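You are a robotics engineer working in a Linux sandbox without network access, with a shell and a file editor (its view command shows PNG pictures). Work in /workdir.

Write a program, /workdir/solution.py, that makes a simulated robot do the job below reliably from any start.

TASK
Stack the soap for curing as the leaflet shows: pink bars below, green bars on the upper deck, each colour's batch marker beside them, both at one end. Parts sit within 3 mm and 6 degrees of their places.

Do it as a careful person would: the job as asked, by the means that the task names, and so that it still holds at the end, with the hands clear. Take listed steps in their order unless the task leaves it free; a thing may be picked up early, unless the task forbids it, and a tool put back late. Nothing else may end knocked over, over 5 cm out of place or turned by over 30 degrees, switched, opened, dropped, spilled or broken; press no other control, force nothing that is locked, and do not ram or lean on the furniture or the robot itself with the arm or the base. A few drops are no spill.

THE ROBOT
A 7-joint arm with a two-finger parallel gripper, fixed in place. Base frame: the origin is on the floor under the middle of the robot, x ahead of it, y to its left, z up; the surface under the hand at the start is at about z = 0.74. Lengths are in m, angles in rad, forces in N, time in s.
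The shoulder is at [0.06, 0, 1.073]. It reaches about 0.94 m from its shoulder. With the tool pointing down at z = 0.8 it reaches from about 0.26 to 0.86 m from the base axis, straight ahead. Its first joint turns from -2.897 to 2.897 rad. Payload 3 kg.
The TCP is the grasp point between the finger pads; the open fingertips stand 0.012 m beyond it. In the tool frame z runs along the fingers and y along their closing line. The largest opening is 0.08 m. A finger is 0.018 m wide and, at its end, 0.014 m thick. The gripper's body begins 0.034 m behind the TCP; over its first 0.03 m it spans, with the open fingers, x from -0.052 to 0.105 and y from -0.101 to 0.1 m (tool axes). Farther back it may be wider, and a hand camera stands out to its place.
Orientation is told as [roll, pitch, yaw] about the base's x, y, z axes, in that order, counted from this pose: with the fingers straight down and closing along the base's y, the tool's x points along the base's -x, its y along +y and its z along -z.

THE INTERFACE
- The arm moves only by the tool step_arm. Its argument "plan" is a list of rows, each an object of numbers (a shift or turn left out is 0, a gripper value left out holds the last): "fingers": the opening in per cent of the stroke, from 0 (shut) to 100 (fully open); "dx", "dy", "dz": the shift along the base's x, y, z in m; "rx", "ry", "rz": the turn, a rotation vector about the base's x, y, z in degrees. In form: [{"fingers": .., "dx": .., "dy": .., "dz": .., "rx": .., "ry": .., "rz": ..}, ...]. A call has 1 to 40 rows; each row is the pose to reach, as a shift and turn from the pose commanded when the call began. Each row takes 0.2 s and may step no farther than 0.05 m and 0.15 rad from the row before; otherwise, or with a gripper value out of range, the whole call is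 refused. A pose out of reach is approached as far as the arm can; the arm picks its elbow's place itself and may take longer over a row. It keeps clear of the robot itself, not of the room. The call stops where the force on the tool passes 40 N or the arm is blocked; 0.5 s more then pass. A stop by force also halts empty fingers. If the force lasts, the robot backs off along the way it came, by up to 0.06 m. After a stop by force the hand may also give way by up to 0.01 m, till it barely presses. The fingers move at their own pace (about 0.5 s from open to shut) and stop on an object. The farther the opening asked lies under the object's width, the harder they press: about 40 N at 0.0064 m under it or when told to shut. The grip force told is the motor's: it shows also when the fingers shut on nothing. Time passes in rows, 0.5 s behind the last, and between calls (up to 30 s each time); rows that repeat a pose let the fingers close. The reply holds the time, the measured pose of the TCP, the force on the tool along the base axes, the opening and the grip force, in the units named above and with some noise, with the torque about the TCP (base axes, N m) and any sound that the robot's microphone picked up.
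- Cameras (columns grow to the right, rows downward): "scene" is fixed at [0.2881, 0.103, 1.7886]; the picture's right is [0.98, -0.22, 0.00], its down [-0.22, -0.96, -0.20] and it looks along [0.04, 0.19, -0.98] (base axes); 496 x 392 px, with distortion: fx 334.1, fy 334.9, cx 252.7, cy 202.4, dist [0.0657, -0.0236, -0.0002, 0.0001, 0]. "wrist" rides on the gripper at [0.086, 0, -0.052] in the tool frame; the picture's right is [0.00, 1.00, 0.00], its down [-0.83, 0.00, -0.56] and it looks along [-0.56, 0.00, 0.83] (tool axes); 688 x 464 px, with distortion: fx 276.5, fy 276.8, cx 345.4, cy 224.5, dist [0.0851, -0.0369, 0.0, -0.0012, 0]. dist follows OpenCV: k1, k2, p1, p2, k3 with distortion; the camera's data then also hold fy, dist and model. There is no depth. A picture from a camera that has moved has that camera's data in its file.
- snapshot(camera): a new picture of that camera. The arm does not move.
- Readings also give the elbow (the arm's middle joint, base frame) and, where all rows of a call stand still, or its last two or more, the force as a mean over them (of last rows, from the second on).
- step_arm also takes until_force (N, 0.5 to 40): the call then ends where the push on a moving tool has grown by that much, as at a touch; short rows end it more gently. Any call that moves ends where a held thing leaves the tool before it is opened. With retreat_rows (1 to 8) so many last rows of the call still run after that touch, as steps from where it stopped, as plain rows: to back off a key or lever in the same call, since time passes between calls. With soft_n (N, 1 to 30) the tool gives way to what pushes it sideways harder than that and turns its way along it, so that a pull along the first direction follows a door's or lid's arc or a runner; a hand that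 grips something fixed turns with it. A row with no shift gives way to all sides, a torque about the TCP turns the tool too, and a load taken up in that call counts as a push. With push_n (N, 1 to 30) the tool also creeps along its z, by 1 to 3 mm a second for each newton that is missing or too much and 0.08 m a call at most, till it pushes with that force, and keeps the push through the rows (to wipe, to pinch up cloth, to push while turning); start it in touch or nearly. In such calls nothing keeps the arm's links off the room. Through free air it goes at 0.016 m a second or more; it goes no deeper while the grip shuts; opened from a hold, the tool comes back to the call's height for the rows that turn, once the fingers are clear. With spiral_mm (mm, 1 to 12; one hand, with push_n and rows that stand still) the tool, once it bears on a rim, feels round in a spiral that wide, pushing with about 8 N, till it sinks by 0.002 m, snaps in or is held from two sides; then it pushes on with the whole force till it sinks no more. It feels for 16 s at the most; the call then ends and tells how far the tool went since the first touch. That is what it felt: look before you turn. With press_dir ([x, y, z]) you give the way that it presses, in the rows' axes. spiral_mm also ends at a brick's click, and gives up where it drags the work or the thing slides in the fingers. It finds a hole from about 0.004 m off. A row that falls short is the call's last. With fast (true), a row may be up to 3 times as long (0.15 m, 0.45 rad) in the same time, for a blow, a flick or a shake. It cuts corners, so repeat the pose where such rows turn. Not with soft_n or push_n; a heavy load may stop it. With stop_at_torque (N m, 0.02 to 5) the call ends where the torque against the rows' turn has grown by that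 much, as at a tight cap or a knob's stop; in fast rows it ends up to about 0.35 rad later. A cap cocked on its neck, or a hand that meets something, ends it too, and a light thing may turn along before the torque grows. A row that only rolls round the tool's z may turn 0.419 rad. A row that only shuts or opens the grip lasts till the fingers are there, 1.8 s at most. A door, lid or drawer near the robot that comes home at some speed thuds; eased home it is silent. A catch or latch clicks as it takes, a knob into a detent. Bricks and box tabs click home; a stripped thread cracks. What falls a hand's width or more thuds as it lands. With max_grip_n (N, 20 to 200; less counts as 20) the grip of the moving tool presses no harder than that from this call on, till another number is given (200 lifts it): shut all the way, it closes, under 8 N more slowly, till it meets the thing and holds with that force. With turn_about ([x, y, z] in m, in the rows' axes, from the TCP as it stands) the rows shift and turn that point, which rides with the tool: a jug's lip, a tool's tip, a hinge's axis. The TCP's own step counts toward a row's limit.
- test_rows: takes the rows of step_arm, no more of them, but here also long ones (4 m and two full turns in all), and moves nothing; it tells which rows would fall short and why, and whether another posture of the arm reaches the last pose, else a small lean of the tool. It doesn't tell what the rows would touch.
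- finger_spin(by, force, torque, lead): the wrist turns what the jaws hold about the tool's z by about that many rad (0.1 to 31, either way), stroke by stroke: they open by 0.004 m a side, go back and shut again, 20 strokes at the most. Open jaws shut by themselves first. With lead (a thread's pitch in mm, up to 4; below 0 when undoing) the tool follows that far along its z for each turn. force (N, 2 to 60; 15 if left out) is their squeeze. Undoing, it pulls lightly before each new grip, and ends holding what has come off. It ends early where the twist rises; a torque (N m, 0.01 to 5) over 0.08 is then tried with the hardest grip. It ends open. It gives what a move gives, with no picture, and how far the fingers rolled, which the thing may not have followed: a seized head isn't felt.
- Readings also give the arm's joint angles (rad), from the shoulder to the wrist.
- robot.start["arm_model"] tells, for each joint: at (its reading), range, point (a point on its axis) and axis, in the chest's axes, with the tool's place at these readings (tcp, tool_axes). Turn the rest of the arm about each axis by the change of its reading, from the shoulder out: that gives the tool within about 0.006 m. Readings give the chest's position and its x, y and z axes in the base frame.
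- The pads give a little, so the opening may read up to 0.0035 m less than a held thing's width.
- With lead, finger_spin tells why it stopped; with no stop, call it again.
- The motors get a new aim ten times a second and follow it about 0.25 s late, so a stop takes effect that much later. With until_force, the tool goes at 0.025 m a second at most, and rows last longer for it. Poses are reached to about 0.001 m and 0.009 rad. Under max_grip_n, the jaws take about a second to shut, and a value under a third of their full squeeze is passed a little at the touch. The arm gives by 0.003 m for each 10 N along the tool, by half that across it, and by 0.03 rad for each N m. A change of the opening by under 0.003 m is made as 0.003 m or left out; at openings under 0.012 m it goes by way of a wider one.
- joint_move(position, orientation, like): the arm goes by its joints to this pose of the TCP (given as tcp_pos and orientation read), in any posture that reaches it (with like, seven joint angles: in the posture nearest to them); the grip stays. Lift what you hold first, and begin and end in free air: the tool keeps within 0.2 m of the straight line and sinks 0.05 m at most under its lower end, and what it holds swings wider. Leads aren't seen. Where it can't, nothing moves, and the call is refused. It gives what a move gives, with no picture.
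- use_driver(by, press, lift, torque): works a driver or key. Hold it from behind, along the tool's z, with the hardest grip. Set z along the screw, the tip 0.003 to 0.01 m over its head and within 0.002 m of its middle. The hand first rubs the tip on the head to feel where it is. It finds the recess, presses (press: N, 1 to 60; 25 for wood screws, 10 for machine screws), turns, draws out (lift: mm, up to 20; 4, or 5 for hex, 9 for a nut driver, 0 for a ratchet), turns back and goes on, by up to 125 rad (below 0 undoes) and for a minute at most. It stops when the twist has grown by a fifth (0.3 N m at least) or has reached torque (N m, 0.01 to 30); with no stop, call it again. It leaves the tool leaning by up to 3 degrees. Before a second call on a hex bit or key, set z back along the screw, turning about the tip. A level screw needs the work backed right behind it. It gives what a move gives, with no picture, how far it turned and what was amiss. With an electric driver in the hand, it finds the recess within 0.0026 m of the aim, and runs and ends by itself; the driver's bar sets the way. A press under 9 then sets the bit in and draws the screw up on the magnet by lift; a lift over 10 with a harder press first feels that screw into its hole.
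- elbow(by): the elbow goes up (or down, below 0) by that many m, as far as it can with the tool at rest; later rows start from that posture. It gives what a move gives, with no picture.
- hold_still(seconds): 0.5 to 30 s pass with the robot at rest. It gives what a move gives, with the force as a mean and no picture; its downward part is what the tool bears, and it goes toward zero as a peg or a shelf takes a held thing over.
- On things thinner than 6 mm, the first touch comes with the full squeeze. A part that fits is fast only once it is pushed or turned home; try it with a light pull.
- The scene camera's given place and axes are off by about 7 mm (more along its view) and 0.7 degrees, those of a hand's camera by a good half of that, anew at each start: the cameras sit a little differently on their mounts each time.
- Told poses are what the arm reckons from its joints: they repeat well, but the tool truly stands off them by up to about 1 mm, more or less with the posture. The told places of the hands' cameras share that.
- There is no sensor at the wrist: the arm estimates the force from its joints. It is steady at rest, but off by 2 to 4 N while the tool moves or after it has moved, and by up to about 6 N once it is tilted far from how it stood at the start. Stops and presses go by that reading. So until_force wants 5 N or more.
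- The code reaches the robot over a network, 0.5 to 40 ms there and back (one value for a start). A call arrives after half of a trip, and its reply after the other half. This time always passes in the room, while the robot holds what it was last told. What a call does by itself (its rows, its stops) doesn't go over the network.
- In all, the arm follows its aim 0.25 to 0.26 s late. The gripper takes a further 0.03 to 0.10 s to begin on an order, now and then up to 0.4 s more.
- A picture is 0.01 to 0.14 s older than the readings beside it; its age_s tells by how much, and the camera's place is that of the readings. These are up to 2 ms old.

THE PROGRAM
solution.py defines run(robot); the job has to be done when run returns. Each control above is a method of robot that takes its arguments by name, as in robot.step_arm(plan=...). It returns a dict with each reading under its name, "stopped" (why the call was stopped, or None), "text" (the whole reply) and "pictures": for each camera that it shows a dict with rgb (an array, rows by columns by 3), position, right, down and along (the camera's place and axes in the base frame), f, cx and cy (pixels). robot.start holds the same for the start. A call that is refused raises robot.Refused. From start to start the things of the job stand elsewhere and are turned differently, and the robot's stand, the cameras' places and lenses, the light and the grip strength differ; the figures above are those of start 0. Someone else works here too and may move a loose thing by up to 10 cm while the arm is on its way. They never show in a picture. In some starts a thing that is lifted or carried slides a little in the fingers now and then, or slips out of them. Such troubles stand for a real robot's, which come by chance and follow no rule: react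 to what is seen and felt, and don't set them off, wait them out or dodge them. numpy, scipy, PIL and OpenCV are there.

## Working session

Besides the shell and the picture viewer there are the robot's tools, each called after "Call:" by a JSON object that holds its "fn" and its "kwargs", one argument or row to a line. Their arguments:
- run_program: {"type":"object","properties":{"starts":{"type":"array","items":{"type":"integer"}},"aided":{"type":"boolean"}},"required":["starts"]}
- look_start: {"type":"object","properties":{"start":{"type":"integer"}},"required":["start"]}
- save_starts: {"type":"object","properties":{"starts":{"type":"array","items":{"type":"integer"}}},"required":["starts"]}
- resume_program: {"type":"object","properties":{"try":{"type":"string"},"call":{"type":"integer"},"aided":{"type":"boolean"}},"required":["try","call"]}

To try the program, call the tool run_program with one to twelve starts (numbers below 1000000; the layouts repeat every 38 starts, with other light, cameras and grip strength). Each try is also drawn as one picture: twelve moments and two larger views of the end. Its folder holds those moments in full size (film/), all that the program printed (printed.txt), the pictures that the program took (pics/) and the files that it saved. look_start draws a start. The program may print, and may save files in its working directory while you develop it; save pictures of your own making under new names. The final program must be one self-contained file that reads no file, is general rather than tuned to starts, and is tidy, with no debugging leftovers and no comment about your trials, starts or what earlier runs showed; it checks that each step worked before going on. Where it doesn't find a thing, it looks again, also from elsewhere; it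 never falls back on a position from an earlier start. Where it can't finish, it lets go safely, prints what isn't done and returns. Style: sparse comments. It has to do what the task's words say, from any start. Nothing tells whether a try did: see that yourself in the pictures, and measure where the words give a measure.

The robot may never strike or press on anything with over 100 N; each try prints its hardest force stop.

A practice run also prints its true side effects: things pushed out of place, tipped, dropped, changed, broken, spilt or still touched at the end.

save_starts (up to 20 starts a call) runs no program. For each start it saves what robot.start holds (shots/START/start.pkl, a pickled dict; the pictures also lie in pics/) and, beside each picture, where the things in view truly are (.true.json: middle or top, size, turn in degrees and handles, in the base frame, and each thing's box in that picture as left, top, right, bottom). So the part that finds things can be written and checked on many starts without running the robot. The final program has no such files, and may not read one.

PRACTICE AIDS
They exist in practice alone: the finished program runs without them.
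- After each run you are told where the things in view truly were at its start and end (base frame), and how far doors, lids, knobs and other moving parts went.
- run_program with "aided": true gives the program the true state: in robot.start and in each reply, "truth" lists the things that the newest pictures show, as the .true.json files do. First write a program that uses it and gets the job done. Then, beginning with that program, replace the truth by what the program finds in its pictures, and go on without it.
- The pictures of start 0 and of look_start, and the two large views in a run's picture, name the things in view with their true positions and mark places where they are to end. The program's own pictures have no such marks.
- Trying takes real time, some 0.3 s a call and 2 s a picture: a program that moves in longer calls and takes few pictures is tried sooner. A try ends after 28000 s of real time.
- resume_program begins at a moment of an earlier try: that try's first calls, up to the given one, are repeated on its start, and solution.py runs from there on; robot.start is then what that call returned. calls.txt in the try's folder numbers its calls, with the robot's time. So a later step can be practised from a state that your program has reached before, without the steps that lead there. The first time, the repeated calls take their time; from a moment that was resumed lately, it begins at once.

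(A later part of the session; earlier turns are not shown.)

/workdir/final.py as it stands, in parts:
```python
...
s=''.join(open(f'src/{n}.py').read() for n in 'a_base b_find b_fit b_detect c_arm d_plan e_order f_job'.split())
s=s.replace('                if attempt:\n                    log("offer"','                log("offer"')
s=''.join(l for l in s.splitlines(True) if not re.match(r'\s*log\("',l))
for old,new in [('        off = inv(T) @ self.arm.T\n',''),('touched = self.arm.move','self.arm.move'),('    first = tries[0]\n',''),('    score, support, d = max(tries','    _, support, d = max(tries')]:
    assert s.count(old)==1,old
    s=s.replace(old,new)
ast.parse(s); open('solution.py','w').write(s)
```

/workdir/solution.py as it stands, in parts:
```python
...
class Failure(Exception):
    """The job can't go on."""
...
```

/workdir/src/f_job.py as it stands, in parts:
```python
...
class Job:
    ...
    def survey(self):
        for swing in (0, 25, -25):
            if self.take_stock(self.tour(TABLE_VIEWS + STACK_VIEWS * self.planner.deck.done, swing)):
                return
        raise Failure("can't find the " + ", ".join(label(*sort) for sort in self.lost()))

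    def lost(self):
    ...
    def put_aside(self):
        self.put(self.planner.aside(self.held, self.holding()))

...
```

View /workdir/v/m447.png

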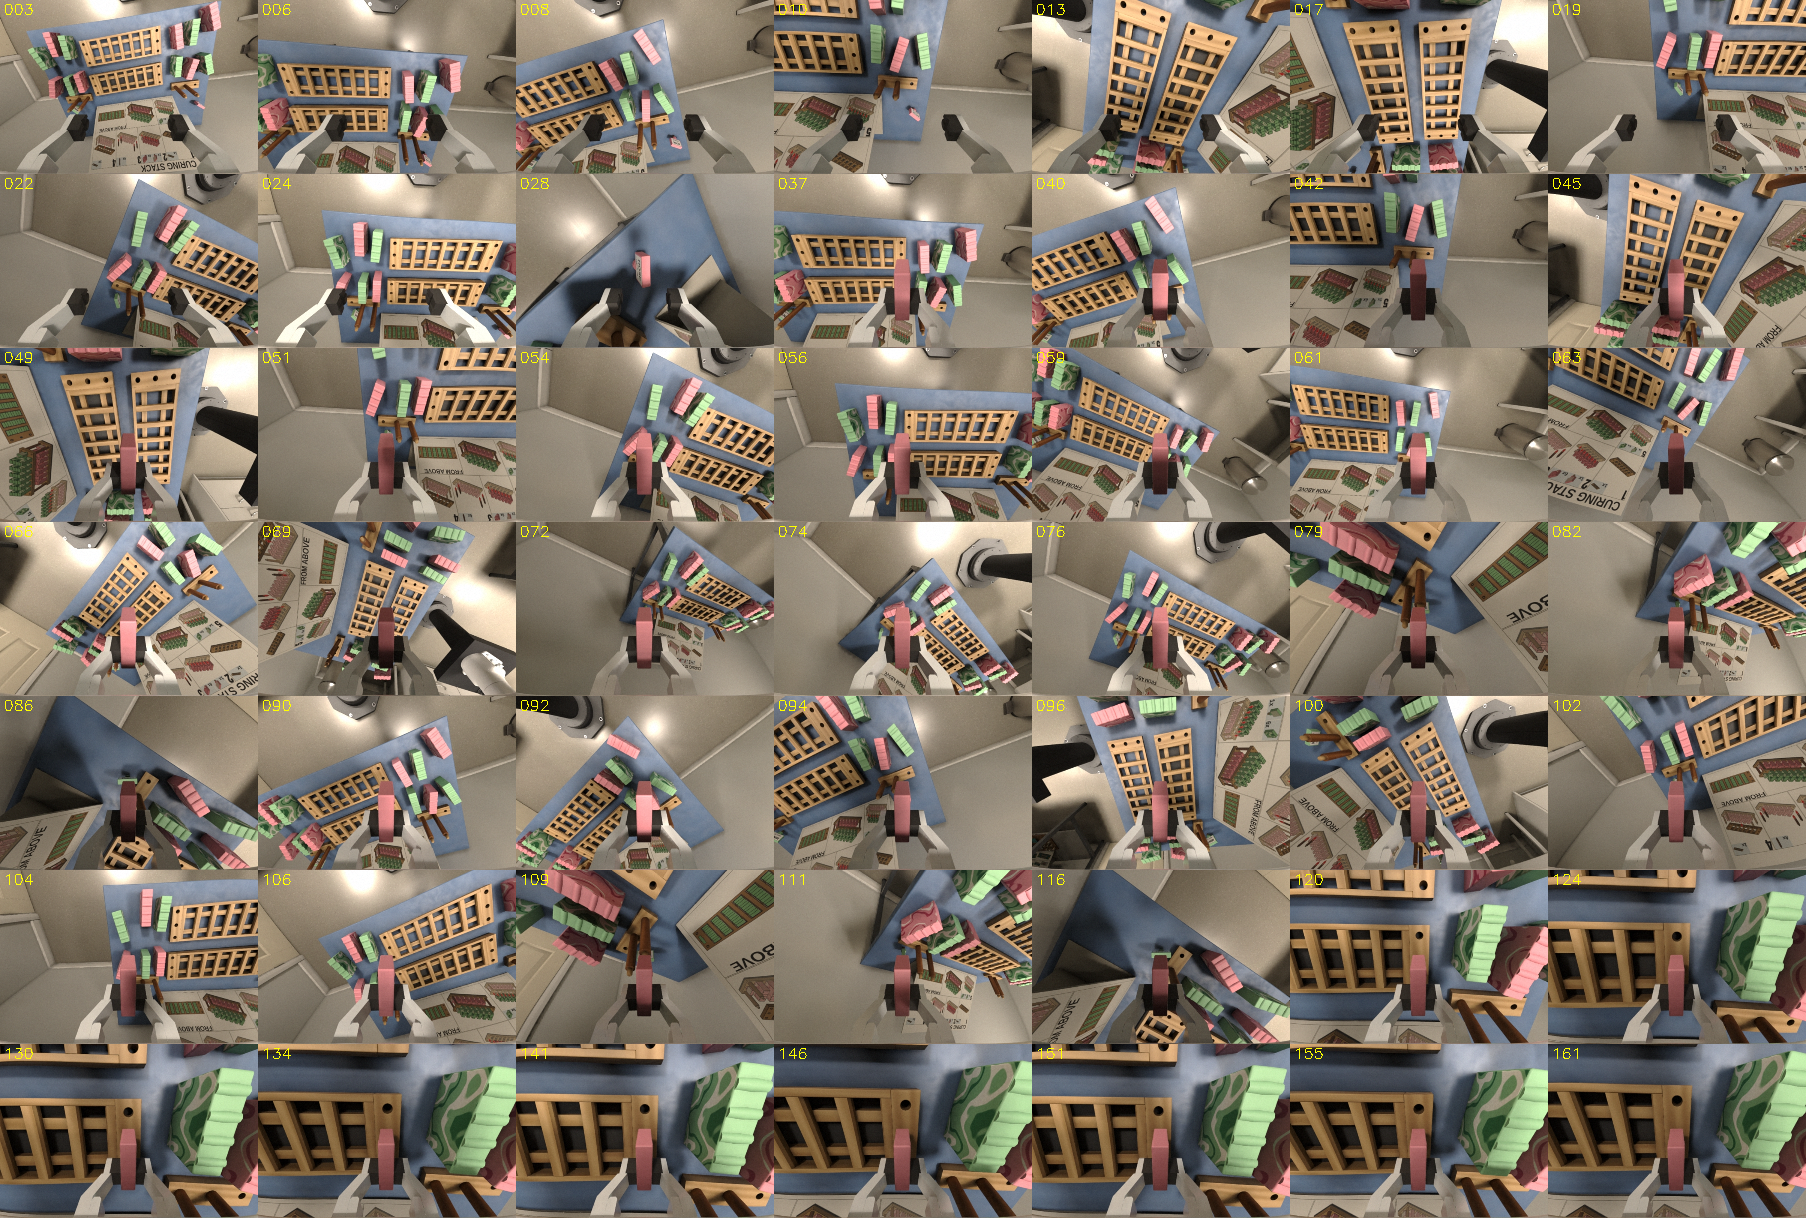

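```bash
cd /workdir && python - <<'EOF'
f='src/f_job.py'; s=open(f).read()
a='''                return
        raise Failure("can't find the "'''
b='''                return
        # What the hand holds may hide the lost things.
        if self.held:
            self.put_aside()
            return self.survey()
        raise Failure("can't find the "'''
assert s.count(a)==1; open(f,'w').write(s.replace(a,b))
EOF
python final.py && diff solution_051.py solution.py; cp solution.py solution_063.py; cp -r src src_063; python -c "import solution"
```

```text
1905a1906,1909
>         # What the hand holds may hide the lost things.
>         if self.held:
>             self.put_aside()
>             return self.survey()
```

Call:
{"fn": "run_program", "kwargs": {
  "starts": [447,454,455,456,457,458,459,460,461,463,464]
}}

```text
start 447: the program ran to its end; ended at 563 s after 339 calls; force stops 0; side effects: none; picture: runs/063_start447/film.png
truly, at the start (base frame, m): rack base middle [0.725, -0.106, 0.754], turned -87.0 degrees; upper deck middle [0.576, -0.108, 0.749], turned -88.0 degrees; rack post middle [0.799, 0.132, 0.804], turned 0.0 degrees; rack post middle [0.799, 0.18, 0.804], turned 0.0 degrees; rack post middle [0.799, -0.322, 0.804], turned 0.0 degrees; rack post middle [0.799, -0.37, 0.804], turned 0.0 degrees; pink soap bar middle [0.567, 0.119, 0.773], turned 9.0 degrees; pink soap bar middle [0.521, 0.238, 0.773], turned -161.0 degrees; pink soap bar middle [0.531, -0.368, 0.773], turned -1.0 degrees; pink soap bar middle [0.704, 0.181, 0.773], turned -15.0 degrees; pink soap bar middle [0.7, -0.316, 0.773], turned 0.0 degrees; pink soap bar middle [0.711, -0.442, 0.773], turned -21.0 degrees; pink batch marker middle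 [0.908, 0.247, 0.765], turned 52.0 degrees; green soap bar middle [0.561, 0.173, 0.773], turned -3.0 degrees; green soap bar middle [0.548, -0.321, 0.773], turned -4.0 degrees; green soap bar middle [0.576, -0.439, 0.773], turned 14.0 degrees
truly, at the end (base frame, m): rack base middle [0.725, -0.106, 0.754], turned -87.0 degrees; upper deck middle [0.726, -0.106, 0.872], turned -87.0 degrees; rack post middle [0.757, 0.053, 0.815], turned -55.0 degrees; rack post middle [0.677, 0.049, 0.815], turned 0.0 degrees; rack post middle [0.693, -0.265, 0.815], turned 0.0 degrees; pink soap bar middle [0.729, -0.176, 0.793], turned 3.0 degrees; pink soap bar middle [0.726, -0.13, 0.793], turned -177.0 degrees; pink soap bar middle [0.72, 0.008, 0.793], turned 3.0 degrees; pink soap bar middle [0.721, -0.038, 0.793], turned 3.0 degrees; pink soap bar middle [0.724, -0.084, 0.793], turned 3.0 degrees; pink soap bar middle [0.731, -0.223, 0.793], turned 4.0 degrees; green soap bar middle [0.722, -0.039, 0.906], turned 3.0 degrees; green soap bar middle [0.731, -0.222, 0.906], turned 3.0 degrees; green soap bar middle [0.728, -0.174, 0.906], turned 3.0 degrees; green soap bar middle [0.725, -0.083, 0.906], turned 3.0 degrees; green soap bar middle [0.72, 0.01, 0.906], turned 3.0 degrees
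Setback: the arm doesn't get there: no free way.
The stack is complete.

start 454: the program ran to its end; ended at 253 s after 150 calls; force stops 0; side effects: none; picture: runs/063_start454/film.png
truly, at the start (base frame, m): rack base middle [0.541, 0.475, 0.754], turned -43.0 degrees; upper deck middle [0.415, 0.358, 0.749], turned -43.0 degrees; rack post middle [0.401, 0.658, 0.804], turned 45.0 degrees; rack post middle [0.367, 0.692, 0.804], turned 45.0 degrees; rack post middle [0.722, 0.337, 0.804], turned 45.0 degrees; rack post middle [0.756, 0.303, 0.804], turned 45.0 degrees; pink soap bar middle [0.246, 0.493, 0.773], turned 56.0 degrees; pink soap bar middle [0.125, 0.555, 0.773], turned 44.0 degrees; pink soap bar middle [0.566, 0.091, 0.773], turned 41.0 degrees; pink soap bar middle [0.301, 0.628, 0.773], turned 51.0 degrees; pink soap bar middle [0.611, 0.236, 0.773], turned 53.0 degrees; pink soap bar middle [0.742, 0.197, 0.773], turned 35.0 degrees; pink batch marker middle [0.401, 0.793, 0.765], turned -33.0 degrees; green soap bar middle [0.203, 0.53, 0.773], turned 37.0 degrees; green soap bar middle [0.537, 0.141, 0.773], turned 34.0 degrees; green soap bar middle [0.632, 0.076, 0.773], turned 46.0 degrees
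truly, at the end (base frame, m): rack base middle [0.541, 0.475, 0.754], turned -43.0 degrees; upper deck middle [0.415, 0.358, 0.749], turned -43.0 degrees; rack post middle [0.401, 0.658, 0.804], turned 45.0 degrees; rack post middle [0.501, 0.221, 0.806], turned -30.0 degrees; rack post middle [0.722, 0.337, 0.804], turned 45.0 degrees; rack post middle [0.756, 0.303, 0.804], turned 45.0 degrees; pink soap bar middle [0.523, 0.491, 0.793], turned 47.0 degrees; pink soap bar middle [0.491, 0.521, 0.793], turned 48.0 degrees; pink soap bar middle [0.456, 0.554, 0.793], turned 47.0 degrees; pink soap bar middle [0.592, 0.428, 0.793], turned 48.0 degrees; pink soap bar middle [0.626, 0.395, 0.793], turned 47.0 degrees; pink soap bar middle [0.558, 0.459, 0.793], turned 47.0 degrees; pink batch marker middle [0.393, 0.844, 0.748], turned 22.0 degrees; green soap bar middle [0.203, 0.53, 0.773], turned 37.0 degrees; green soap bar middle [0.537, 0.141, 0.773], turned 34.0 degrees; green soap bar middle [0.632, 0.076, 0.773], turned 46.0 degrees
Setback: the grip on the pink marker failed.
Stopped: there is no room or reach for moving the pink marker. Not done: 1 x pink marker, 4 x post, 1 x deck, 1 x green marker, 6 x green bar.

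start 455: the program ran to its end; ended at 608 s after 360 calls; force stops 0; side effects: none; picture: runs/063_start455/film.png
truly, at the start (base frame, m): rack base middle [0.551, 0.401, 0.754], turned -50.0 degrees; upper deck middle [0.438, 0.307, 0.749], turned -44.0 degrees; rack post middle [0.436, 0.623, 0.804], turned 45.0 degrees; rack post middle [0.402, 0.657, 0.804], turned 45.0 degrees; rack post middle [0.757, 0.302, 0.804], turned 45.0 degrees; rack post middle [0.791, 0.268, 0.804], turned 45.0 degrees; pink soap bar middle [0.24, 0.376, 0.773], turned 140.0 degrees; pink soap bar middle [0.216, 0.572, 0.773], turned -45.0 degrees; pink soap bar middle [0.629, 0.099, 0.773], turned 39.0 degrees; pink soap bar middle [0.321, 0.576, 0.773], turned 43.0 degrees; pink soap bar middle [0.704, 0.243, 0.773], turned -136.0 degrees; pink soap bar middle [0.778, 0.158, 0.773], turned 34.0 degrees; pink batch marker middle [0.308, 0.67, 0.765], turned 98.0 degrees; green soap bar middle [0.25, 0.475, 0.773], turned 40.0 degrees; green soap bar middle [0.581, 0.14, 0.773], turned 54.0 degrees; green soap bar middle [0.663, 0.045, 0.773], turned 66.0 degrees
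truly, at the end (base frame, m): rack base middle [0.551, 0.401, 0.754], turned -50.0 degrees; upper deck middle [0.552, 0.401, 0.872], turned -50.0 degrees; rack post middle [0.481, 0.547, 0.815], turned -11.0 degrees; rack post middle [0.42, 0.495, 0.815], turned 26.0 degrees; rack post middle [0.621, 0.255, 0.815], turned 47.0 degrees; pink soap bar middle [0.627, 0.312, 0.793], turned 40.0 degrees; pink soap bar middle [0.567, 0.383, 0.793], turned -140.0 degrees; pink soap bar middle [0.596, 0.348, 0.793], turned 40.0 degrees; pink soap bar middle [0.477, 0.489, 0.793], turned 40.0 degrees; pink soap bar middle [0.537, 0.418, 0.793], turned -140.0 degrees; pink soap bar middle [0.508, 0.454, 0.793], turned 42.0 degrees; green soap bar middle [0.568, 0.382, 0.906], turned 40.0 degrees; green soap bar middle [0.626, 0.311, 0.906], turned 40.0 degrees; green soap bar middle [0.597, 0.348, 0.906], turned 40.0 degrees; green soap bar middle [0.478, 0.489, 0.906], turned 40.0 degrees; green soap bar middle [0.537, 0.418, 0.906], turned 40.0 degrees
The stack is complete.

start 456: the program ran to its end; ended at 794 s after 424 calls; force stops 0; side effects: none; picture: runs/063_start456/film.png
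truly, at the start (base frame, m): rack base middle [0.413, 0.42, 0.754], turned -45.0 degrees; upper deck middle [0.31, 0.322, 0.749], turned -41.0 degrees; rack post middle [0.295, 0.623, 0.804], turned 45.0 degrees; rack post middle [0.261, 0.657, 0.804], turned 45.0 degrees; rack post middle [0.616, 0.302, 0.804], turned 45.0 degrees; rack post middle [0.65, 0.268, 0.804], turned 45.0 degrees; pink soap bar middle [0.132, 0.448, 0.773], turned -132.0 degrees; pink soap bar middle [0.052, 0.541, 0.773], turned 48.0 degrees; pink soap bar middle [0.458, 0.086, 0.773], turned -134.0 degrees; pink soap bar middle [0.178, 0.574, 0.773], turned 41.0 degrees; pink soap bar middle [0.516, 0.221, 0.773], turned 32.0 degrees; pink soap bar middle [0.608, 0.125, 0.773], turned 34.0 degrees; pink batch marker middle [0.214, 0.64, 0.748], turned 0.0 degrees; green soap bar middle [0.086, 0.487, 0.773], turned 42.0 degrees; green soap bar middle [0.416, 0.113, 0.773], turned 41.0 degrees; green soap bar middle [0.527, 0.044, 0.773], turned 92.0 degrees
truly, at the end (base frame, m): rack base middle [0.413, 0.42, 0.754], turned -45.0 degrees; upper deck middle [0.413, 0.421, 0.872], turned -45.0 degrees; rack post middle [0.33, 0.559, 0.815], turned 44.0 degrees; rack post middle [0.273, 0.503, 0.815], turned 48.0 degrees; rack post middle [0.495, 0.281, 0.815], turned 55.0 degrees; pink soap bar middle [0.462, 0.371, 0.793], turned -135.0 degrees; pink soap bar middle [0.365, 0.468, 0.793], turned 46.0 degrees; pink soap bar middle [0.331, 0.501, 0.793], turned -135.0 degrees; pink soap bar middle [0.396, 0.437, 0.793], turned 45.0 degrees; pink soap bar middle [0.496, 0.338, 0.793], turned 45.0 degrees; pink soap bar middle [0.429, 0.403, 0.793], turned 46.0 degrees; green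 soap bar middle [0.43, 0.403, 0.906], turned 45.0 degrees; green soap bar middle [0.461, 0.371, 0.906], turned 45.0 degrees; green soap bar middle [0.495, 0.338, 0.906], turned 45.0 degrees; green soap bar middle [0.396, 0.437, 0.906], turned -135.0 degrees; green soap bar middle [0.364, 0.467, 0.906], turned 46.0 degrees
Setback: the pink bar slipped out.
The stack is complete.

start 457: the program ran to its end; ended at 495 s after 300 calls; force stops 0; side effects: none; picture: runs/063_start457/film.png
truly, at the start (base frame, m): rack base middle [0.493, 0.373, 0.754], turned -50.0 degrees; upper deck middle [0.383, 0.249, 0.749], turned -42.0 degrees; rack post middle [0.366, 0.552, 0.804], turned 45.0 degrees; rack post middle [0.332, 0.586, 0.804], turned 45.0 degrees; rack post middle [0.687, 0.231, 0.804], turned 45.0 degrees; rack post middle [0.721, 0.197, 0.804], turned 45.0 degrees; pink soap bar middle [0.181, 0.359, 0.773], turned -136.0 degrees; pink soap bar middle [0.117, 0.481, 0.773], turned 47.0 degrees; pink soap bar middle [0.543, 0.02, 0.773], turned 47.0 degrees; pink soap bar middle [0.248, 0.502, 0.773], turned 47.0 degrees; pink soap bar middle [0.616, 0.172, 0.773], turned 46.0 degrees; pink soap bar middle [0.685, 0.051, 0.773], turned 38.0 degrees; pink batch marker middle [0.37, 0.671, 0.765], turned -16.0 degrees; green soap bar middle [0.138, 0.407, 0.773], turned 49.0 degrees; green soap bar middle [0.492, 0.059, 0.773], turned 44.0 degrees; green soap bar middle [0.59, -0.031, 0.773], turned 26.0 degrees
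truly, at the end (base frame, m): rack base middle [0.493, 0.373, 0.754], turned -50.0 degrees; upper deck middle [0.493, 0.374, 0.872], turned -50.0 degrees; rack post middle [0.423, 0.519, 0.815], turned 26.0 degrees; rack post middle [0.361, 0.469, 0.815], turned 27.0 degrees; rack post middle [0.561, 0.227, 0.815], turned 28.0 degrees; pink soap bar middle [0.45, 0.426, 0.793], turned -140.0 degrees; pink soap bar middle [0.478, 0.391, 0.793], turned 40.0 degrees; pink soap bar middle [0.537, 0.32, 0.793], turned 39.0 degrees; pink soap bar middle [0.419, 0.462, 0.793], turned 39.0 degrees; pink soap bar middle [0.567, 0.283, 0.793], turned 40.0 degrees; pink soap bar middle [0.507, 0.355, 0.793], turned 41.0 degrees; pink batch marker middle [0.593, 0.252, 0.78], turned 40.0 degrees; green soap bar middle [0.477, 0.391, 0.906], turned 39.0 degrees; green soap bar middle [0.508, 0.354, 0.906], turned 40.0 degrees; green soap bar middle [0.536, 0.32, 0.906], turned 39.0 degrees; green soap bar middle [0.419, 0.462, 0.906], turned 40.0 degrees
The stack is complete.

start 458: the program ran to its end; ended at 451 s after 272 calls; force stops 0; side effects: none; picture: runs/063_start458/film.png
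truly, at the start (base frame, m): rack base middle [0.511, 0.44, 0.754], turned -49.0 degrees; upper deck middle [0.37, 0.309, 0.749], turned -43.0 degrees; rack post middle [0.366, 0.623, 0.804], turned 45.0 degrees; rack post middle [0.332, 0.657, 0.804], turned 45.0 degrees; rack post middle [0.687, 0.302, 0.804], turned 45.0 degrees; rack post middle [0.721, 0.268, 0.804], turned 45.0 degrees; pink soap bar middle [0.21, 0.446, 0.773], turned 47.0 degrees; pink soap bar middle [0.092, 0.519, 0.773], turned 25.0 degrees; pink soap bar middle [0.556, 0.104, 0.773], turned 46.0 degrees; pink soap bar middle [0.242, 0.566, 0.773], turned 50.0 degrees; pink soap bar middle [0.602, 0.227, 0.773], turned 36.0 degrees; pink soap bar middle [0.701, 0.173, 0.773], turned 42.0 degrees; pink batch marker middle [0.393, 0.701, 0.765], turned 131.0 degrees; green soap bar middle [0.166, 0.487, 0.773], turned 40.0 degrees; green soap bar middle [0.487, 0.125, 0.773], turned 31.0 degrees; green soap bar middle [0.612, 0.07, 0.773], turned -109.0 degrees
truly, at the end (base frame, m): rack base middle [0.511, 0.44, 0.754], turned -49.0 degrees; upper deck middle [0.512, 0.44, 0.872], turned -49.0 degrees; rack post middle [0.438, 0.584, 0.815], turned 20.0 degrees; rack post middle [0.377, 0.531, 0.815], turned 61.0 degrees; rack post middle [0.584, 0.295, 0.815], turned 88.0 degrees; pink soap bar middle [0.467, 0.49, 0.793], turned 41.0 degrees; pink soap bar middle [0.588, 0.352, 0.793], turned 41.0 degrees; pink soap bar middle [0.436, 0.525, 0.793], turned 41.0 degrees; pink soap bar middle [0.528, 0.422, 0.793], turned 41.0 degrees; pink soap bar middle [0.496, 0.457, 0.793], turned 41.0 degrees; pink soap bar middle [0.557, 0.387, 0.793], turned 41.0 degrees; green soap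 bar middle [0.496, 0.458, 0.906], turned 41.0 degrees; green soap bar middle [0.588, 0.351, 0.906], turned 41.0 degrees; green soap bar middle [0.557, 0.388, 0.906], turned -139.0 degrees; green soap bar middle [0.436, 0.527, 0.906], turned 41.0 degrees; green soap bar middle [0.467, 0.49, 0.906], turned 41.0 degrees
The stack is complete.

start 459: the program ran to its end; ended at 553 s after 328 calls; force stops 0; side effects: none; picture: runs/063_start459/film.png
truly, at the start (base frame, m): rack base middle [0.492, 0.443, 0.754], turned -45.0 degrees; upper deck middle [0.398, 0.318, 0.749], turned -44.0 degrees; rack post middle [0.401, 0.658, 0.804], turned 45.0 degrees; rack post middle [0.367, 0.692, 0.804], turned 45.0 degrees; rack post middle [0.722, 0.337, 0.804], turned 45.0 degrees; rack post middle [0.756, 0.303, 0.804], turned 45.0 degrees; pink soap bar middle [0.231, 0.458, 0.773], turned 49.0 degrees; pink soap bar middle [0.148, 0.564, 0.773], turned 13.0 degrees; pink soap bar middle [0.585, 0.135, 0.773], turned 36.0 degrees; pink soap bar middle [0.286, 0.599, 0.773], turned 45.0 degrees; pink soap bar middle [0.66, 0.282, 0.773], turned 41.0 degrees; pink soap bar middle [0.721, 0.168, 0.773], turned 47.0 degrees; pink batch marker middle [0.438, 0.773, 0.765], turned -67.0 degrees; green soap bar middle [0.179, 0.497, 0.773], turned 47.0 degrees; green soap bar middle [0.552, 0.172, 0.773], turned 46.0 degrees; green soap bar middle [0.624, 0.09, 0.773], turned 59.0 degrees
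truly, at the end (base frame, m): rack base middle [0.492, 0.443, 0.754], turned -45.0 degrees; upper deck middle [0.492, 0.443, 0.872], turned -46.0 degrees; rack post middle [0.41, 0.583, 0.815], turned 25.0 degrees; rack post middle [0.353, 0.527, 0.815], turned 32.0 degrees; rack post middle [0.573, 0.302, 0.815], turned 57.0 degrees; pink soap bar middle [0.51, 0.425, 0.793], turned 45.0 degrees; pink soap bar middle [0.444, 0.491, 0.793], turned 45.0 degrees; pink soap bar middle [0.476, 0.459, 0.793], turned 45.0 degrees; pink soap bar middle [0.54, 0.393, 0.793], turned 45.0 degrees; pink soap bar middle [0.574, 0.36, 0.793], turned 44.0 degrees; pink soap bar middle [0.411, 0.525, 0.793], turned 45.0 degrees; green soap bar middle [0.476, 0.458, 0.906], turned 45.0 degrees; green soap bar middle [0.573, 0.359, 0.906], turned 45.0 degrees; green soap bar middle [0.54, 0.394, 0.906], turned 44.0 degrees; green soap bar middle [0.411, 0.525, 0.906], turned 45.0 degrees; green soap bar middle [0.445, 0.491, 0.906], turned 44.0 degrees
The stack is complete.

start 460: the program ran to its end; ended at 491 s after 293 calls; force stops 0; side effects: none; picture: runs/063_start460/film.png
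truly, at the start (base frame, m): rack base middle [0.564, -0.034, 0.754], turned -92.0 degrees; upper deck middle [0.354, -0.053, 0.749], turned -94.0 degrees; rack post middle [0.599, 0.182, 0.804], turned 0.0 degrees; rack post middle [0.599, 0.23, 0.804], turned 0.0 degrees; rack post middle [0.599, -0.272, 0.804], turned 0.0 degrees; rack post middle [0.599, -0.32, 0.804], turned 0.0 degrees; pink soap bar middle [0.377, 0.162, 0.773], turned 5.0 degrees; pink soap bar middle [0.356, 0.31, 0.773], turned -1.0 degrees; pink soap bar middle [0.348, -0.317, 0.773], turned -8.0 degrees; pink soap bar middle [0.503, 0.233, 0.773], turned -2.0 degrees; pink soap bar middle [0.487, -0.249, 0.773], turned -18.0 degrees; pink soap bar middle [0.485, -0.4, 0.773], turned -1.0 degrees; pink batch marker middle [0.764, 0.284, 0.765], turned 90.0 degrees; green soap bar middle [0.396, 0.227, 0.773], turned 15.0 degrees; green soap bar middle [0.359, -0.267, 0.773], turned -4.0 degrees; green soap bar middle [0.339, -0.398, 0.773], turned 39.0 degrees
truly, at the end (base frame, m): rack base middle [0.564, -0.034, 0.754], turned -92.0 degrees; upper deck middle [0.564, -0.033, 0.872], turned -92.0 degrees; rack post middle [0.608, 0.122, 0.815], turned -62.0 degrees; rack post middle [0.528, 0.124, 0.815], turned -10.0 degrees; rack post middle [0.519, -0.189, 0.815], turned -3.0 degrees; pink soap bar middle [0.562, -0.102, 0.793], turned -2.0 degrees; pink soap bar middle [0.563, -0.059, 0.793], turned -2.0 degrees; pink soap bar middle [0.565, -0.011, 0.793], turned -1.0 degrees; pink soap bar middle [0.564, 0.033, 0.793], turned -2.0 degrees; pink soap bar middle [0.561, -0.15, 0.793], turned -1.0 degrees; pink soap bar middle [0.566, 0.081, 0.793], turned -2.0 degrees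; green soap bar middle [0.565, 0.035, 0.906], turned 0.0 degrees; green soap bar middle [0.564, -0.058, 0.906], turned -2.0 degrees; green soap bar middle [0.566, -0.009, 0.906], turned 178.0 degrees; green soap bar middle [0.566, 0.083, 0.906], turned -2.0 degrees; green soap bar middle [0.562, -0.102, 0.906], turned -1.0 degrees
The stack is complete.

start 461: the program ran to its end; ended at 490 s after 286 calls; force stops 0; side effects: none; picture: runs/063_start461/film.png
truly, at the start (base frame, m): rack base middle [0.397, 0.46, 0.754], turned -39.0 degrees; upper deck middle [0.249, 0.338, 0.749], turned -54.0 degrees; rack post middle [0.26, 0.658, 0.804], turned 45.0 degrees; rack post middle [0.226, 0.692, 0.804], turned 45.0 degrees; rack post middle [0.581, 0.337, 0.804], turned 45.0 degrees; rack post middle [0.615, 0.303, 0.804], turned 45.0 degrees; pink soap bar middle [0.098, 0.485, 0.773], turned 42.0 degrees; pink soap bar middle [0.02, 0.583, 0.773], turned 47.0 degrees; pink soap bar middle [0.44, 0.101, 0.773], turned 43.0 degrees; pink soap bar middle [0.15, 0.616, 0.773], turned -126.0 degrees; pink soap bar middle [0.495, 0.249, 0.773], turned 47.0 degrees; pink soap bar middle [0.591, 0.189, 0.773], turned -111.0 degrees; pink batch marker middle [0.177, 0.768, 0.765], turned -58.0 degrees; green soap bar middle [0.035, 0.513, 0.773], turned 63.0 degrees; green soap bar middle [0.396, 0.152, 0.773], turned 72.0 degrees; green soap bar middle [0.48, 0.055, 0.773], turned -135.0 degrees
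truly, at the end (base frame, m): rack base middle [0.397, 0.46, 0.754], turned -39.0 degrees; upper deck middle [0.397, 0.46, 0.872], turned -39.0 degrees; rack post middle [0.301, 0.59, 0.815], turned 38.0 degrees; rack post middle [0.251, 0.528, 0.815], turned 64.0 degrees; rack post middle [0.493, 0.328, 0.815], turned 91.0 degrees; pink soap bar middle [0.416, 0.444, 0.793], turned 51.0 degrees; pink soap bar middle [0.345, 0.503, 0.793], turned 50.0 degrees; pink soap bar middle [0.451, 0.415, 0.793], turned 51.0 degrees; pink soap bar middle [0.379, 0.474, 0.793], turned -130.0 degrees; pink soap bar middle [0.308, 0.532, 0.793], turned 51.0 degrees; pink soap bar middle [0.487, 0.385, 0.793], turned -129.0 degrees; green soap bar middle [0.417, 0.444, 0.906], turned 50.0 degrees; green soap bar middle [0.487, 0.385, 0.906], turned 51.0 degrees; green soap bar middle [0.45, 0.415, 0.906], turned -129.0 degrees; green soap bar middle [0.307, 0.533, 0.906], turned 51.0 degrees; green soap bar middle [0.345, 0.504, 0.906], turned 53.0 degrees
The stack is complete.

start 463: the program ran to its end; ended at 645 s after 377 calls; force stops 0; side effects: none; picture: runs/063_start463/film.png
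truly, at the start (base frame, m): rack base middle [0.462, 0.459, 0.754], turned -55.0 degrees; upper deck middle [0.327, 0.346, 0.749], turned -43.0 degrees; rack post middle [0.33, 0.658, 0.804], turned 45.0 degrees; rack post middle [0.296, 0.692, 0.804], turned 45.0 degrees; rack post middle [0.651, 0.337, 0.804], turned 45.0 degrees; rack post middle [0.685, 0.303, 0.804], turned 45.0 degrees; pink soap bar middle [0.175, 0.498, 0.773], turned 39.0 degrees; pink soap bar middle [0.083, 0.567, 0.773], turned 36.0 degrees; pink soap bar middle [0.512, 0.159, 0.773], turned 47.0 degrees; pink soap bar middle [0.223, 0.615, 0.773], turned 41.0 degrees; pink soap bar middle [0.566, 0.264, 0.773], turned 49.0 degrees; pink soap bar middle [0.651, 0.176, 0.773], turned 22.0 degrees; pink batch marker middle [0.295, 0.791, 0.765], turned -63.0 degrees; green soap bar middle [0.12, 0.52, 0.773], turned 41.0 degrees; green soap bar middle [0.461, 0.191, 0.773], turned 47.0 degrees; green soap bar middle [0.546, 0.063, 0.773], turned 169.0 degrees
truly, at the end (base frame, m): rack base middle [0.462, 0.459, 0.754], turned -55.0 degrees; upper deck middle [0.463, 0.458, 0.872], turned -55.0 degrees; rack post middle [0.405, 0.61, 0.815], turned 21.0 degrees; rack post middle [0.339, 0.564, 0.815], turned 35.0 degrees; rack post middle [0.519, 0.306, 0.815], turned 55.0 degrees; pink soap bar middle [0.449, 0.478, 0.793], turned 35.0 degrees; pink soap bar middle [0.423, 0.514, 0.793], turned 36.0 degrees; pink soap bar middle [0.502, 0.402, 0.793], turned 35.0 degrees; pink soap bar middle [0.476, 0.439, 0.793], turned 36.0 degrees; pink soap bar middle [0.395, 0.552, 0.793], turned 35.0 degrees; pink soap bar middle [0.529, 0.363, 0.793], turned 35.0 degrees; green soap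 bar middle [0.502, 0.402, 0.906], turned 35.0 degrees; green soap bar middle [0.527, 0.361, 0.906], turned 35.0 degrees; green soap bar middle [0.476, 0.439, 0.906], turned -143.0 degrees; green soap bar middle [0.449, 0.478, 0.906], turned 35.0 degrees; green soap bar middle [0.424, 0.514, 0.906], turned 36.0 degrees
Setback: the pink bar slipped out.
Setback: the post doesn't go in.
The stack is complete.

start 464: the program ran to its end; ended at 454 s after 274 calls; force stops 0; side effects: none; picture: runs/063_start464/film.png
truly, at the start (base frame, m): rack base middle [0.437, 0.5, 0.754], turned -38.0 degrees; upper deck middle [0.313, 0.411, 0.749], turned -43.0 degrees; rack post middle [0.295, 0.694, 0.804], turned 45.0 degrees; rack post middle [0.261, 0.728, 0.804], turned 45.0 degrees; rack post middle [0.616, 0.373, 0.804], turned 45.0 degrees; rack post middle [0.65, 0.339, 0.804], turned 45.0 degrees; pink soap bar middle [0.135, 0.521, 0.773], turned 43.0 degrees; pink soap bar middle [0.043, 0.595, 0.773], turned 30.0 degrees; pink soap bar middle [0.463, 0.167, 0.773], turned -135.0 degrees; pink soap bar middle [0.175, 0.633, 0.773], turned 45.0 degrees; pink soap bar middle [0.541, 0.3, 0.773], turned 37.0 degrees; pink soap bar middle [0.58, 0.172, 0.773], turned 51.0 degrees; pink batch marker middle [0.205, 0.792, 0.765], turned 82.0 degrees; green soap bar middle [0.088, 0.555, 0.773], turned 45.0 degrees; green soap bar middle [0.441, 0.21, 0.773], turned 42.0 degrees; green soap bar middle [0.505, 0.091, 0.773], turned -114.0 degrees
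truly, at the end (base frame, m): rack base middle [0.437, 0.5, 0.754], turned -38.0 degrees; upper deck middle [0.438, 0.499, 0.872], turned -38.0 degrees; rack post middle [0.339, 0.628, 0.815], turned -2.0 degrees; rack post middle [0.29, 0.565, 0.815], turned 58.0 degrees; rack post middle [0.537, 0.371, 0.815], turned 94.0 degrees; pink soap bar middle [0.492, 0.456, 0.793], turned 52.0 degrees; pink soap bar middle [0.457, 0.484, 0.793], turned 52.0 degrees; pink soap bar middle [0.347, 0.57, 0.793], turned -128.0 degrees; pink soap bar middle [0.42, 0.513, 0.793], turned 52.0 degrees; pink soap bar middle [0.528, 0.426, 0.793], turned 52.0 degrees; pink soap bar middle [0.383, 0.541, 0.793], turned 52.0 degrees; green soap bar middle [0.385, 0.542, 0.906], turned 54.0 degrees; green soap bar middle [0.458, 0.484, 0.906], turned 52.0 degrees; green soap bar middle [0.493, 0.457, 0.906], turned -128.0 degrees; green soap bar middle [0.347, 0.569, 0.906], turned 52.0 degrees; green soap bar middle [0.419, 0.513, 0.906], turned -128.0 degrees
The stack is complete.
```

```bash
cd /workdir && python - <<'EOF'
import glob,cv2,numpy as np
ims=[]
for s in (447,455,456,457,458,459,460,461,463,464):
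    for f in sorted(glob.glob(f'runs/063_start{s}/pics/*_wrist.png'))[-2:]:
        ims.append(cv2.putText(cv2.resize(cv2.imread(f),(482,325),interpolation=cv2.INTER_AREA),str(s),(3,20),0,0.7,(0,255,255),2))
cv2.imwrite('v/ends063.png',np.vstack([np.hstack(ims[i:i+4]) for i in range(0,20,4)]))
fs=sorted(glob.glob('runs/063_start454/pics/*_wrist.png'))[-20:]
ims=[cv2.putText(cv2.resize(cv2.imread(f),(344,232)),f[-13:-10],(3,16),0,0.6,(0,255,255),2) for f in fs]
cv2.imwrite('v/f454.png',np.vstack([np.hstack(ims[i:i+5]) for i in range(0,20,5)]))
EOF
cmp solution.py runs/063_start464/solution.py && echo "on disk = last run"; grep -n -i "pickle\|truth\|open(\|^import\|^from" solution.py
```

```text
on disk = last run
5:import itertools
6:from collections import Counter, namedtuple
7:from contextlib import suppress
9:import cv2
10:import numpy as np
11:from scipy import ndimage, sparse
12:from scipy.optimize import least_squares
13:from scipy.spatial import cKDTree
14:from scipy.spatial.transform import Rotation
```

View /workdir/v/ends063.png

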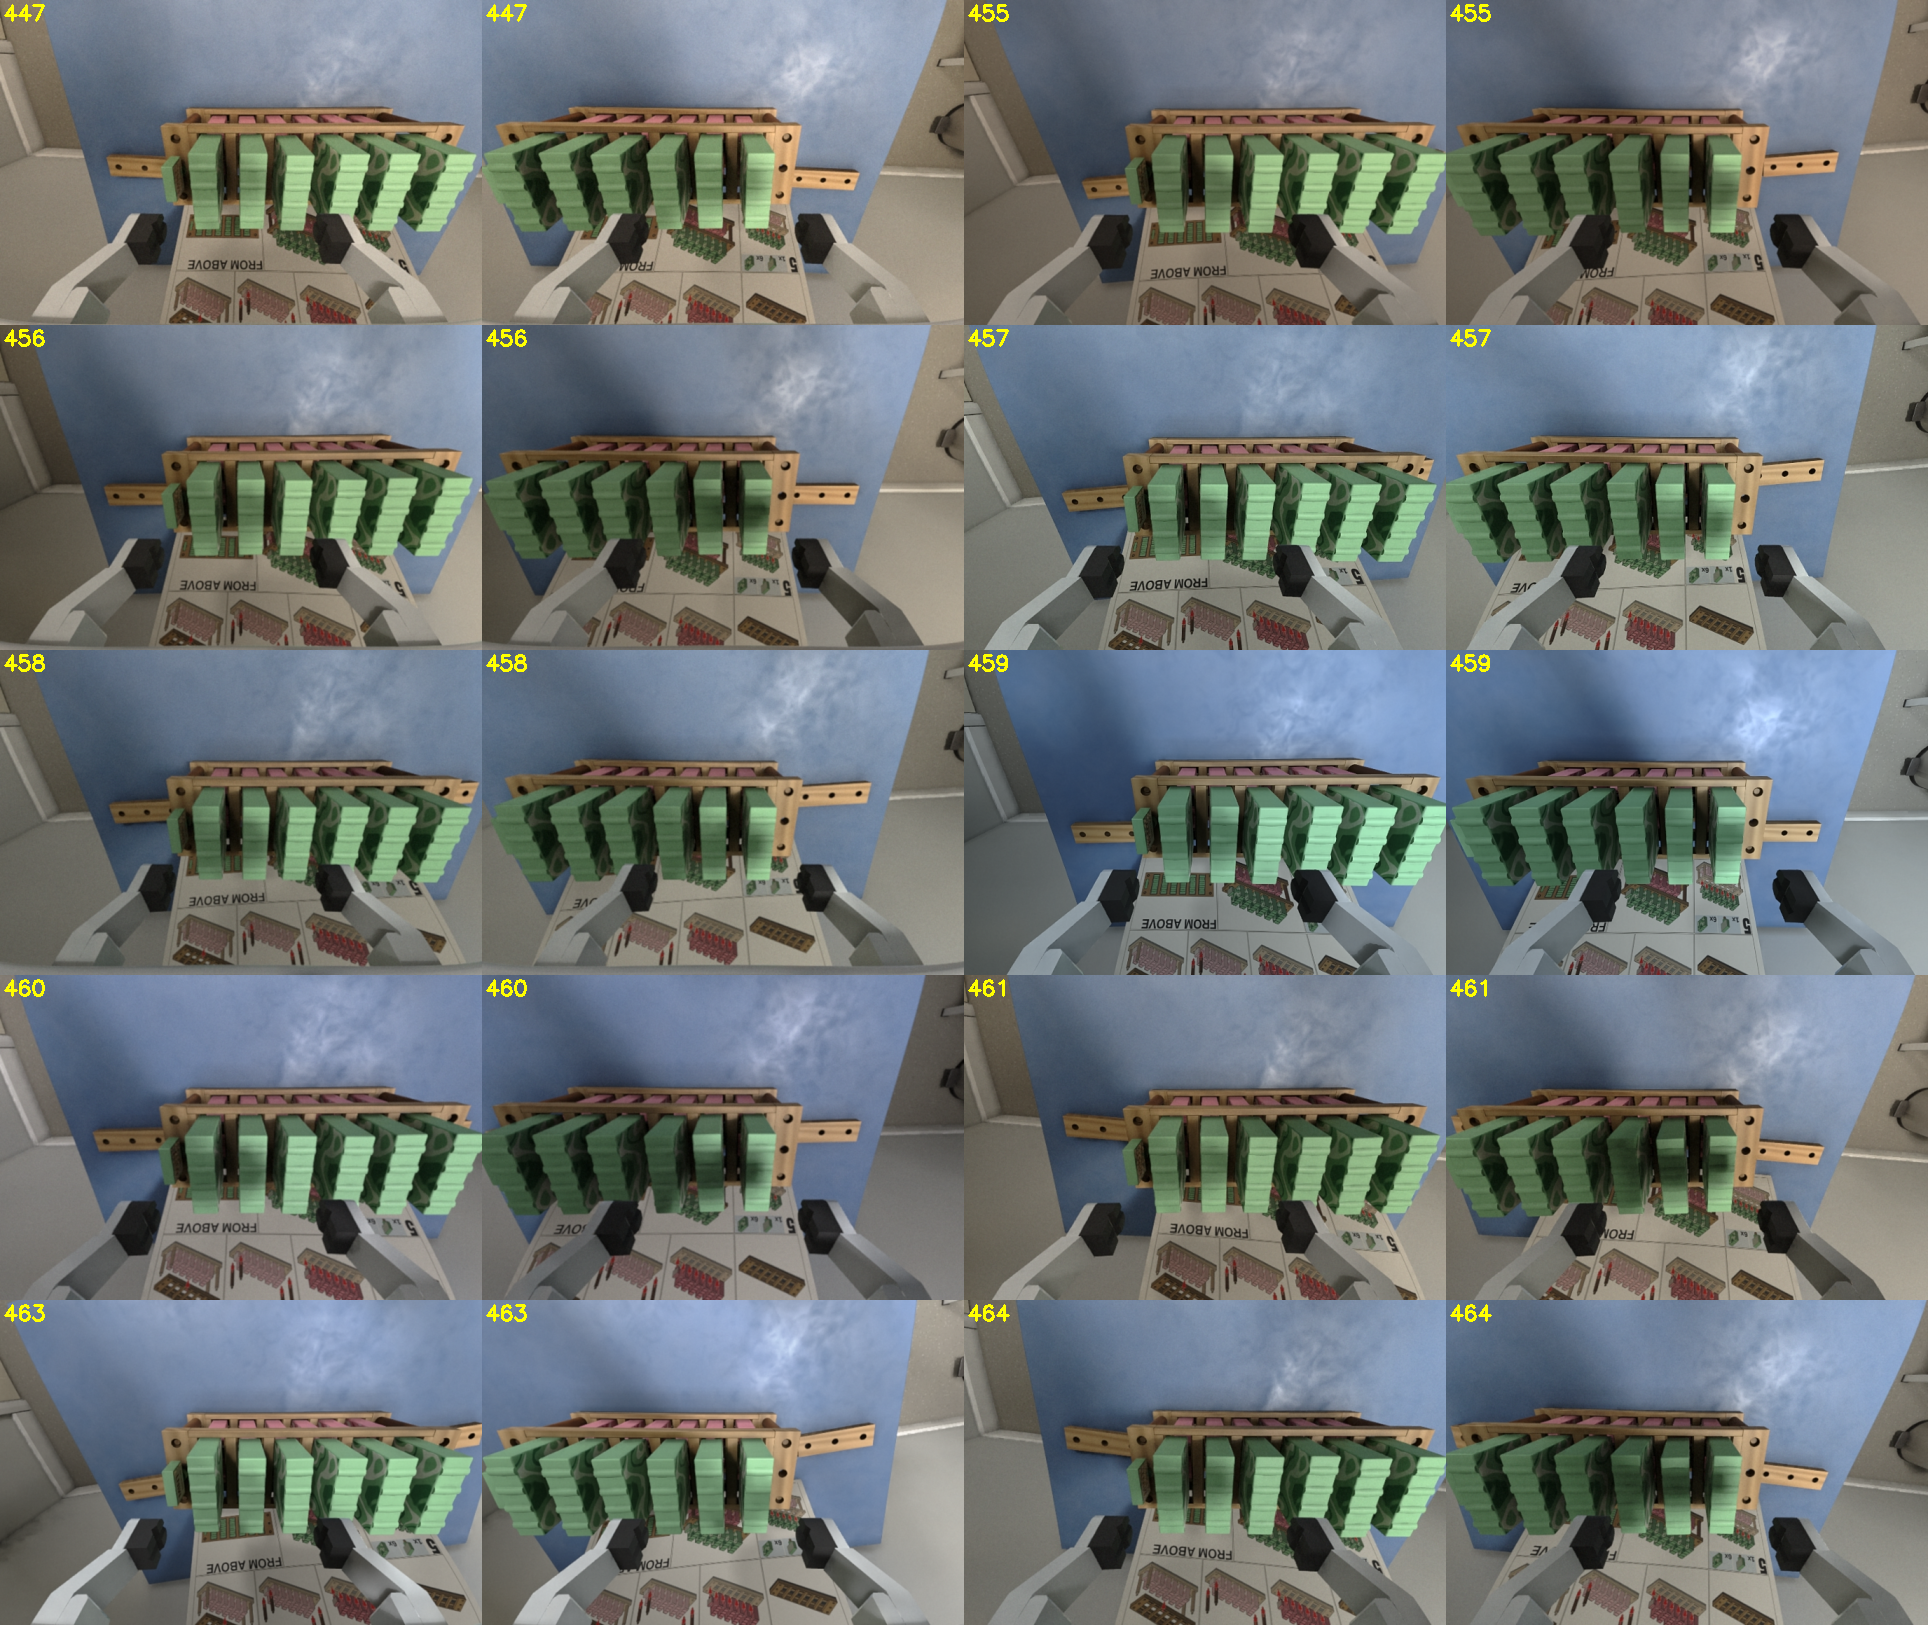

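View /workdir/v/f454.png

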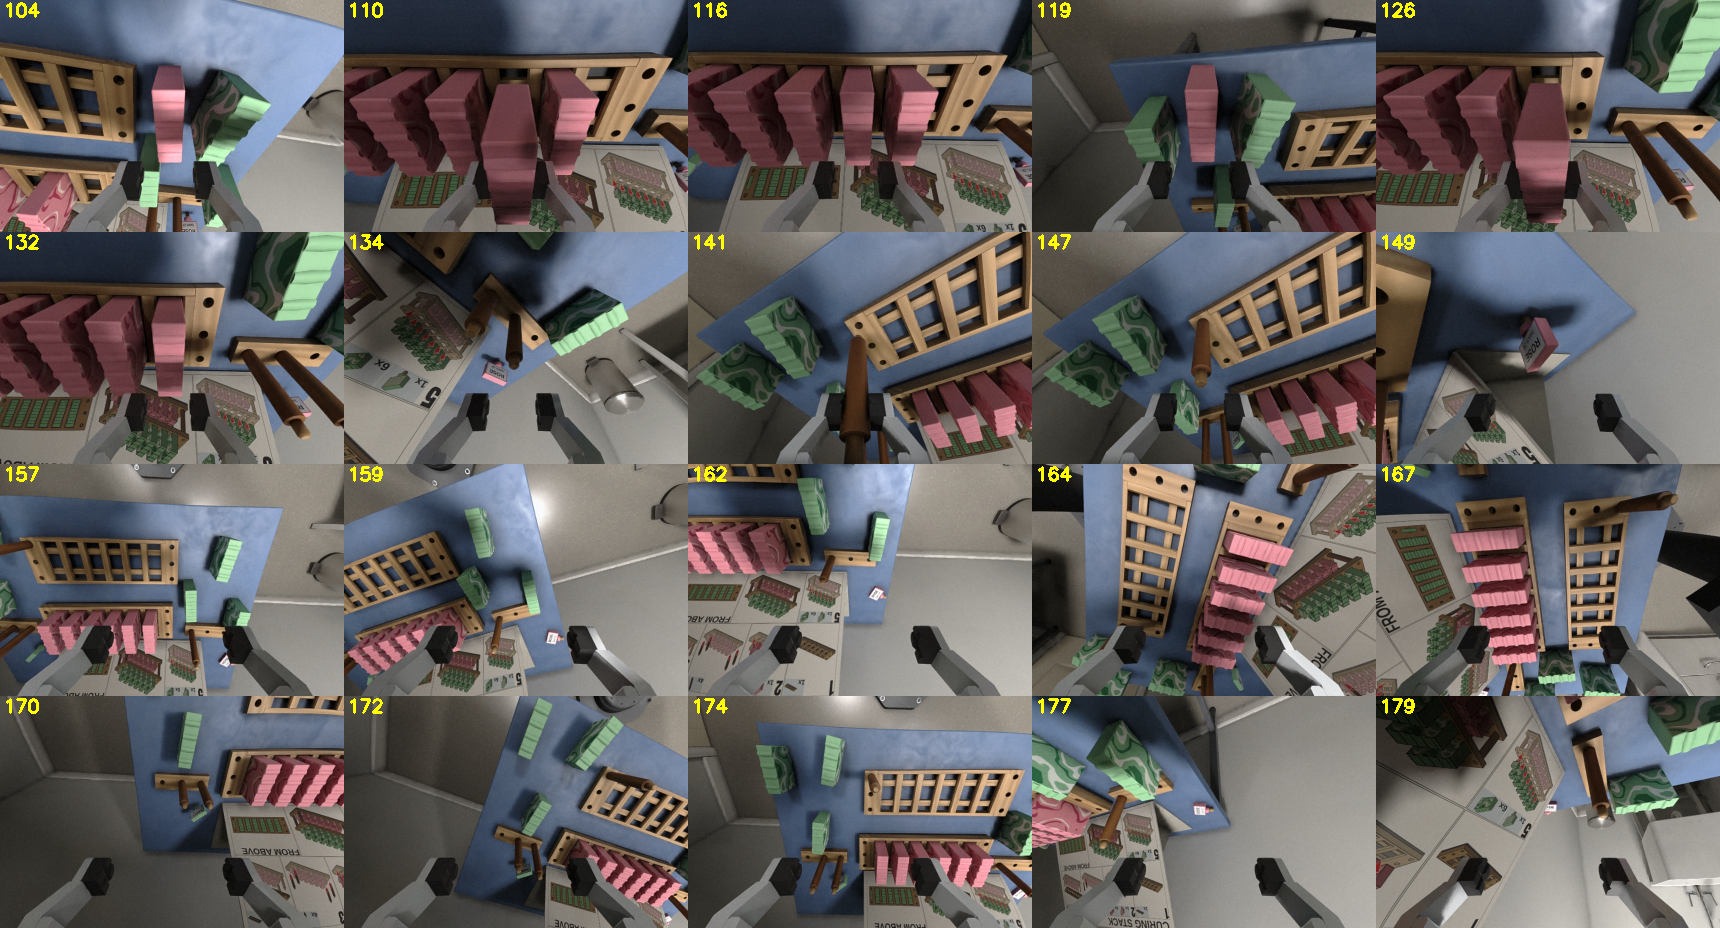

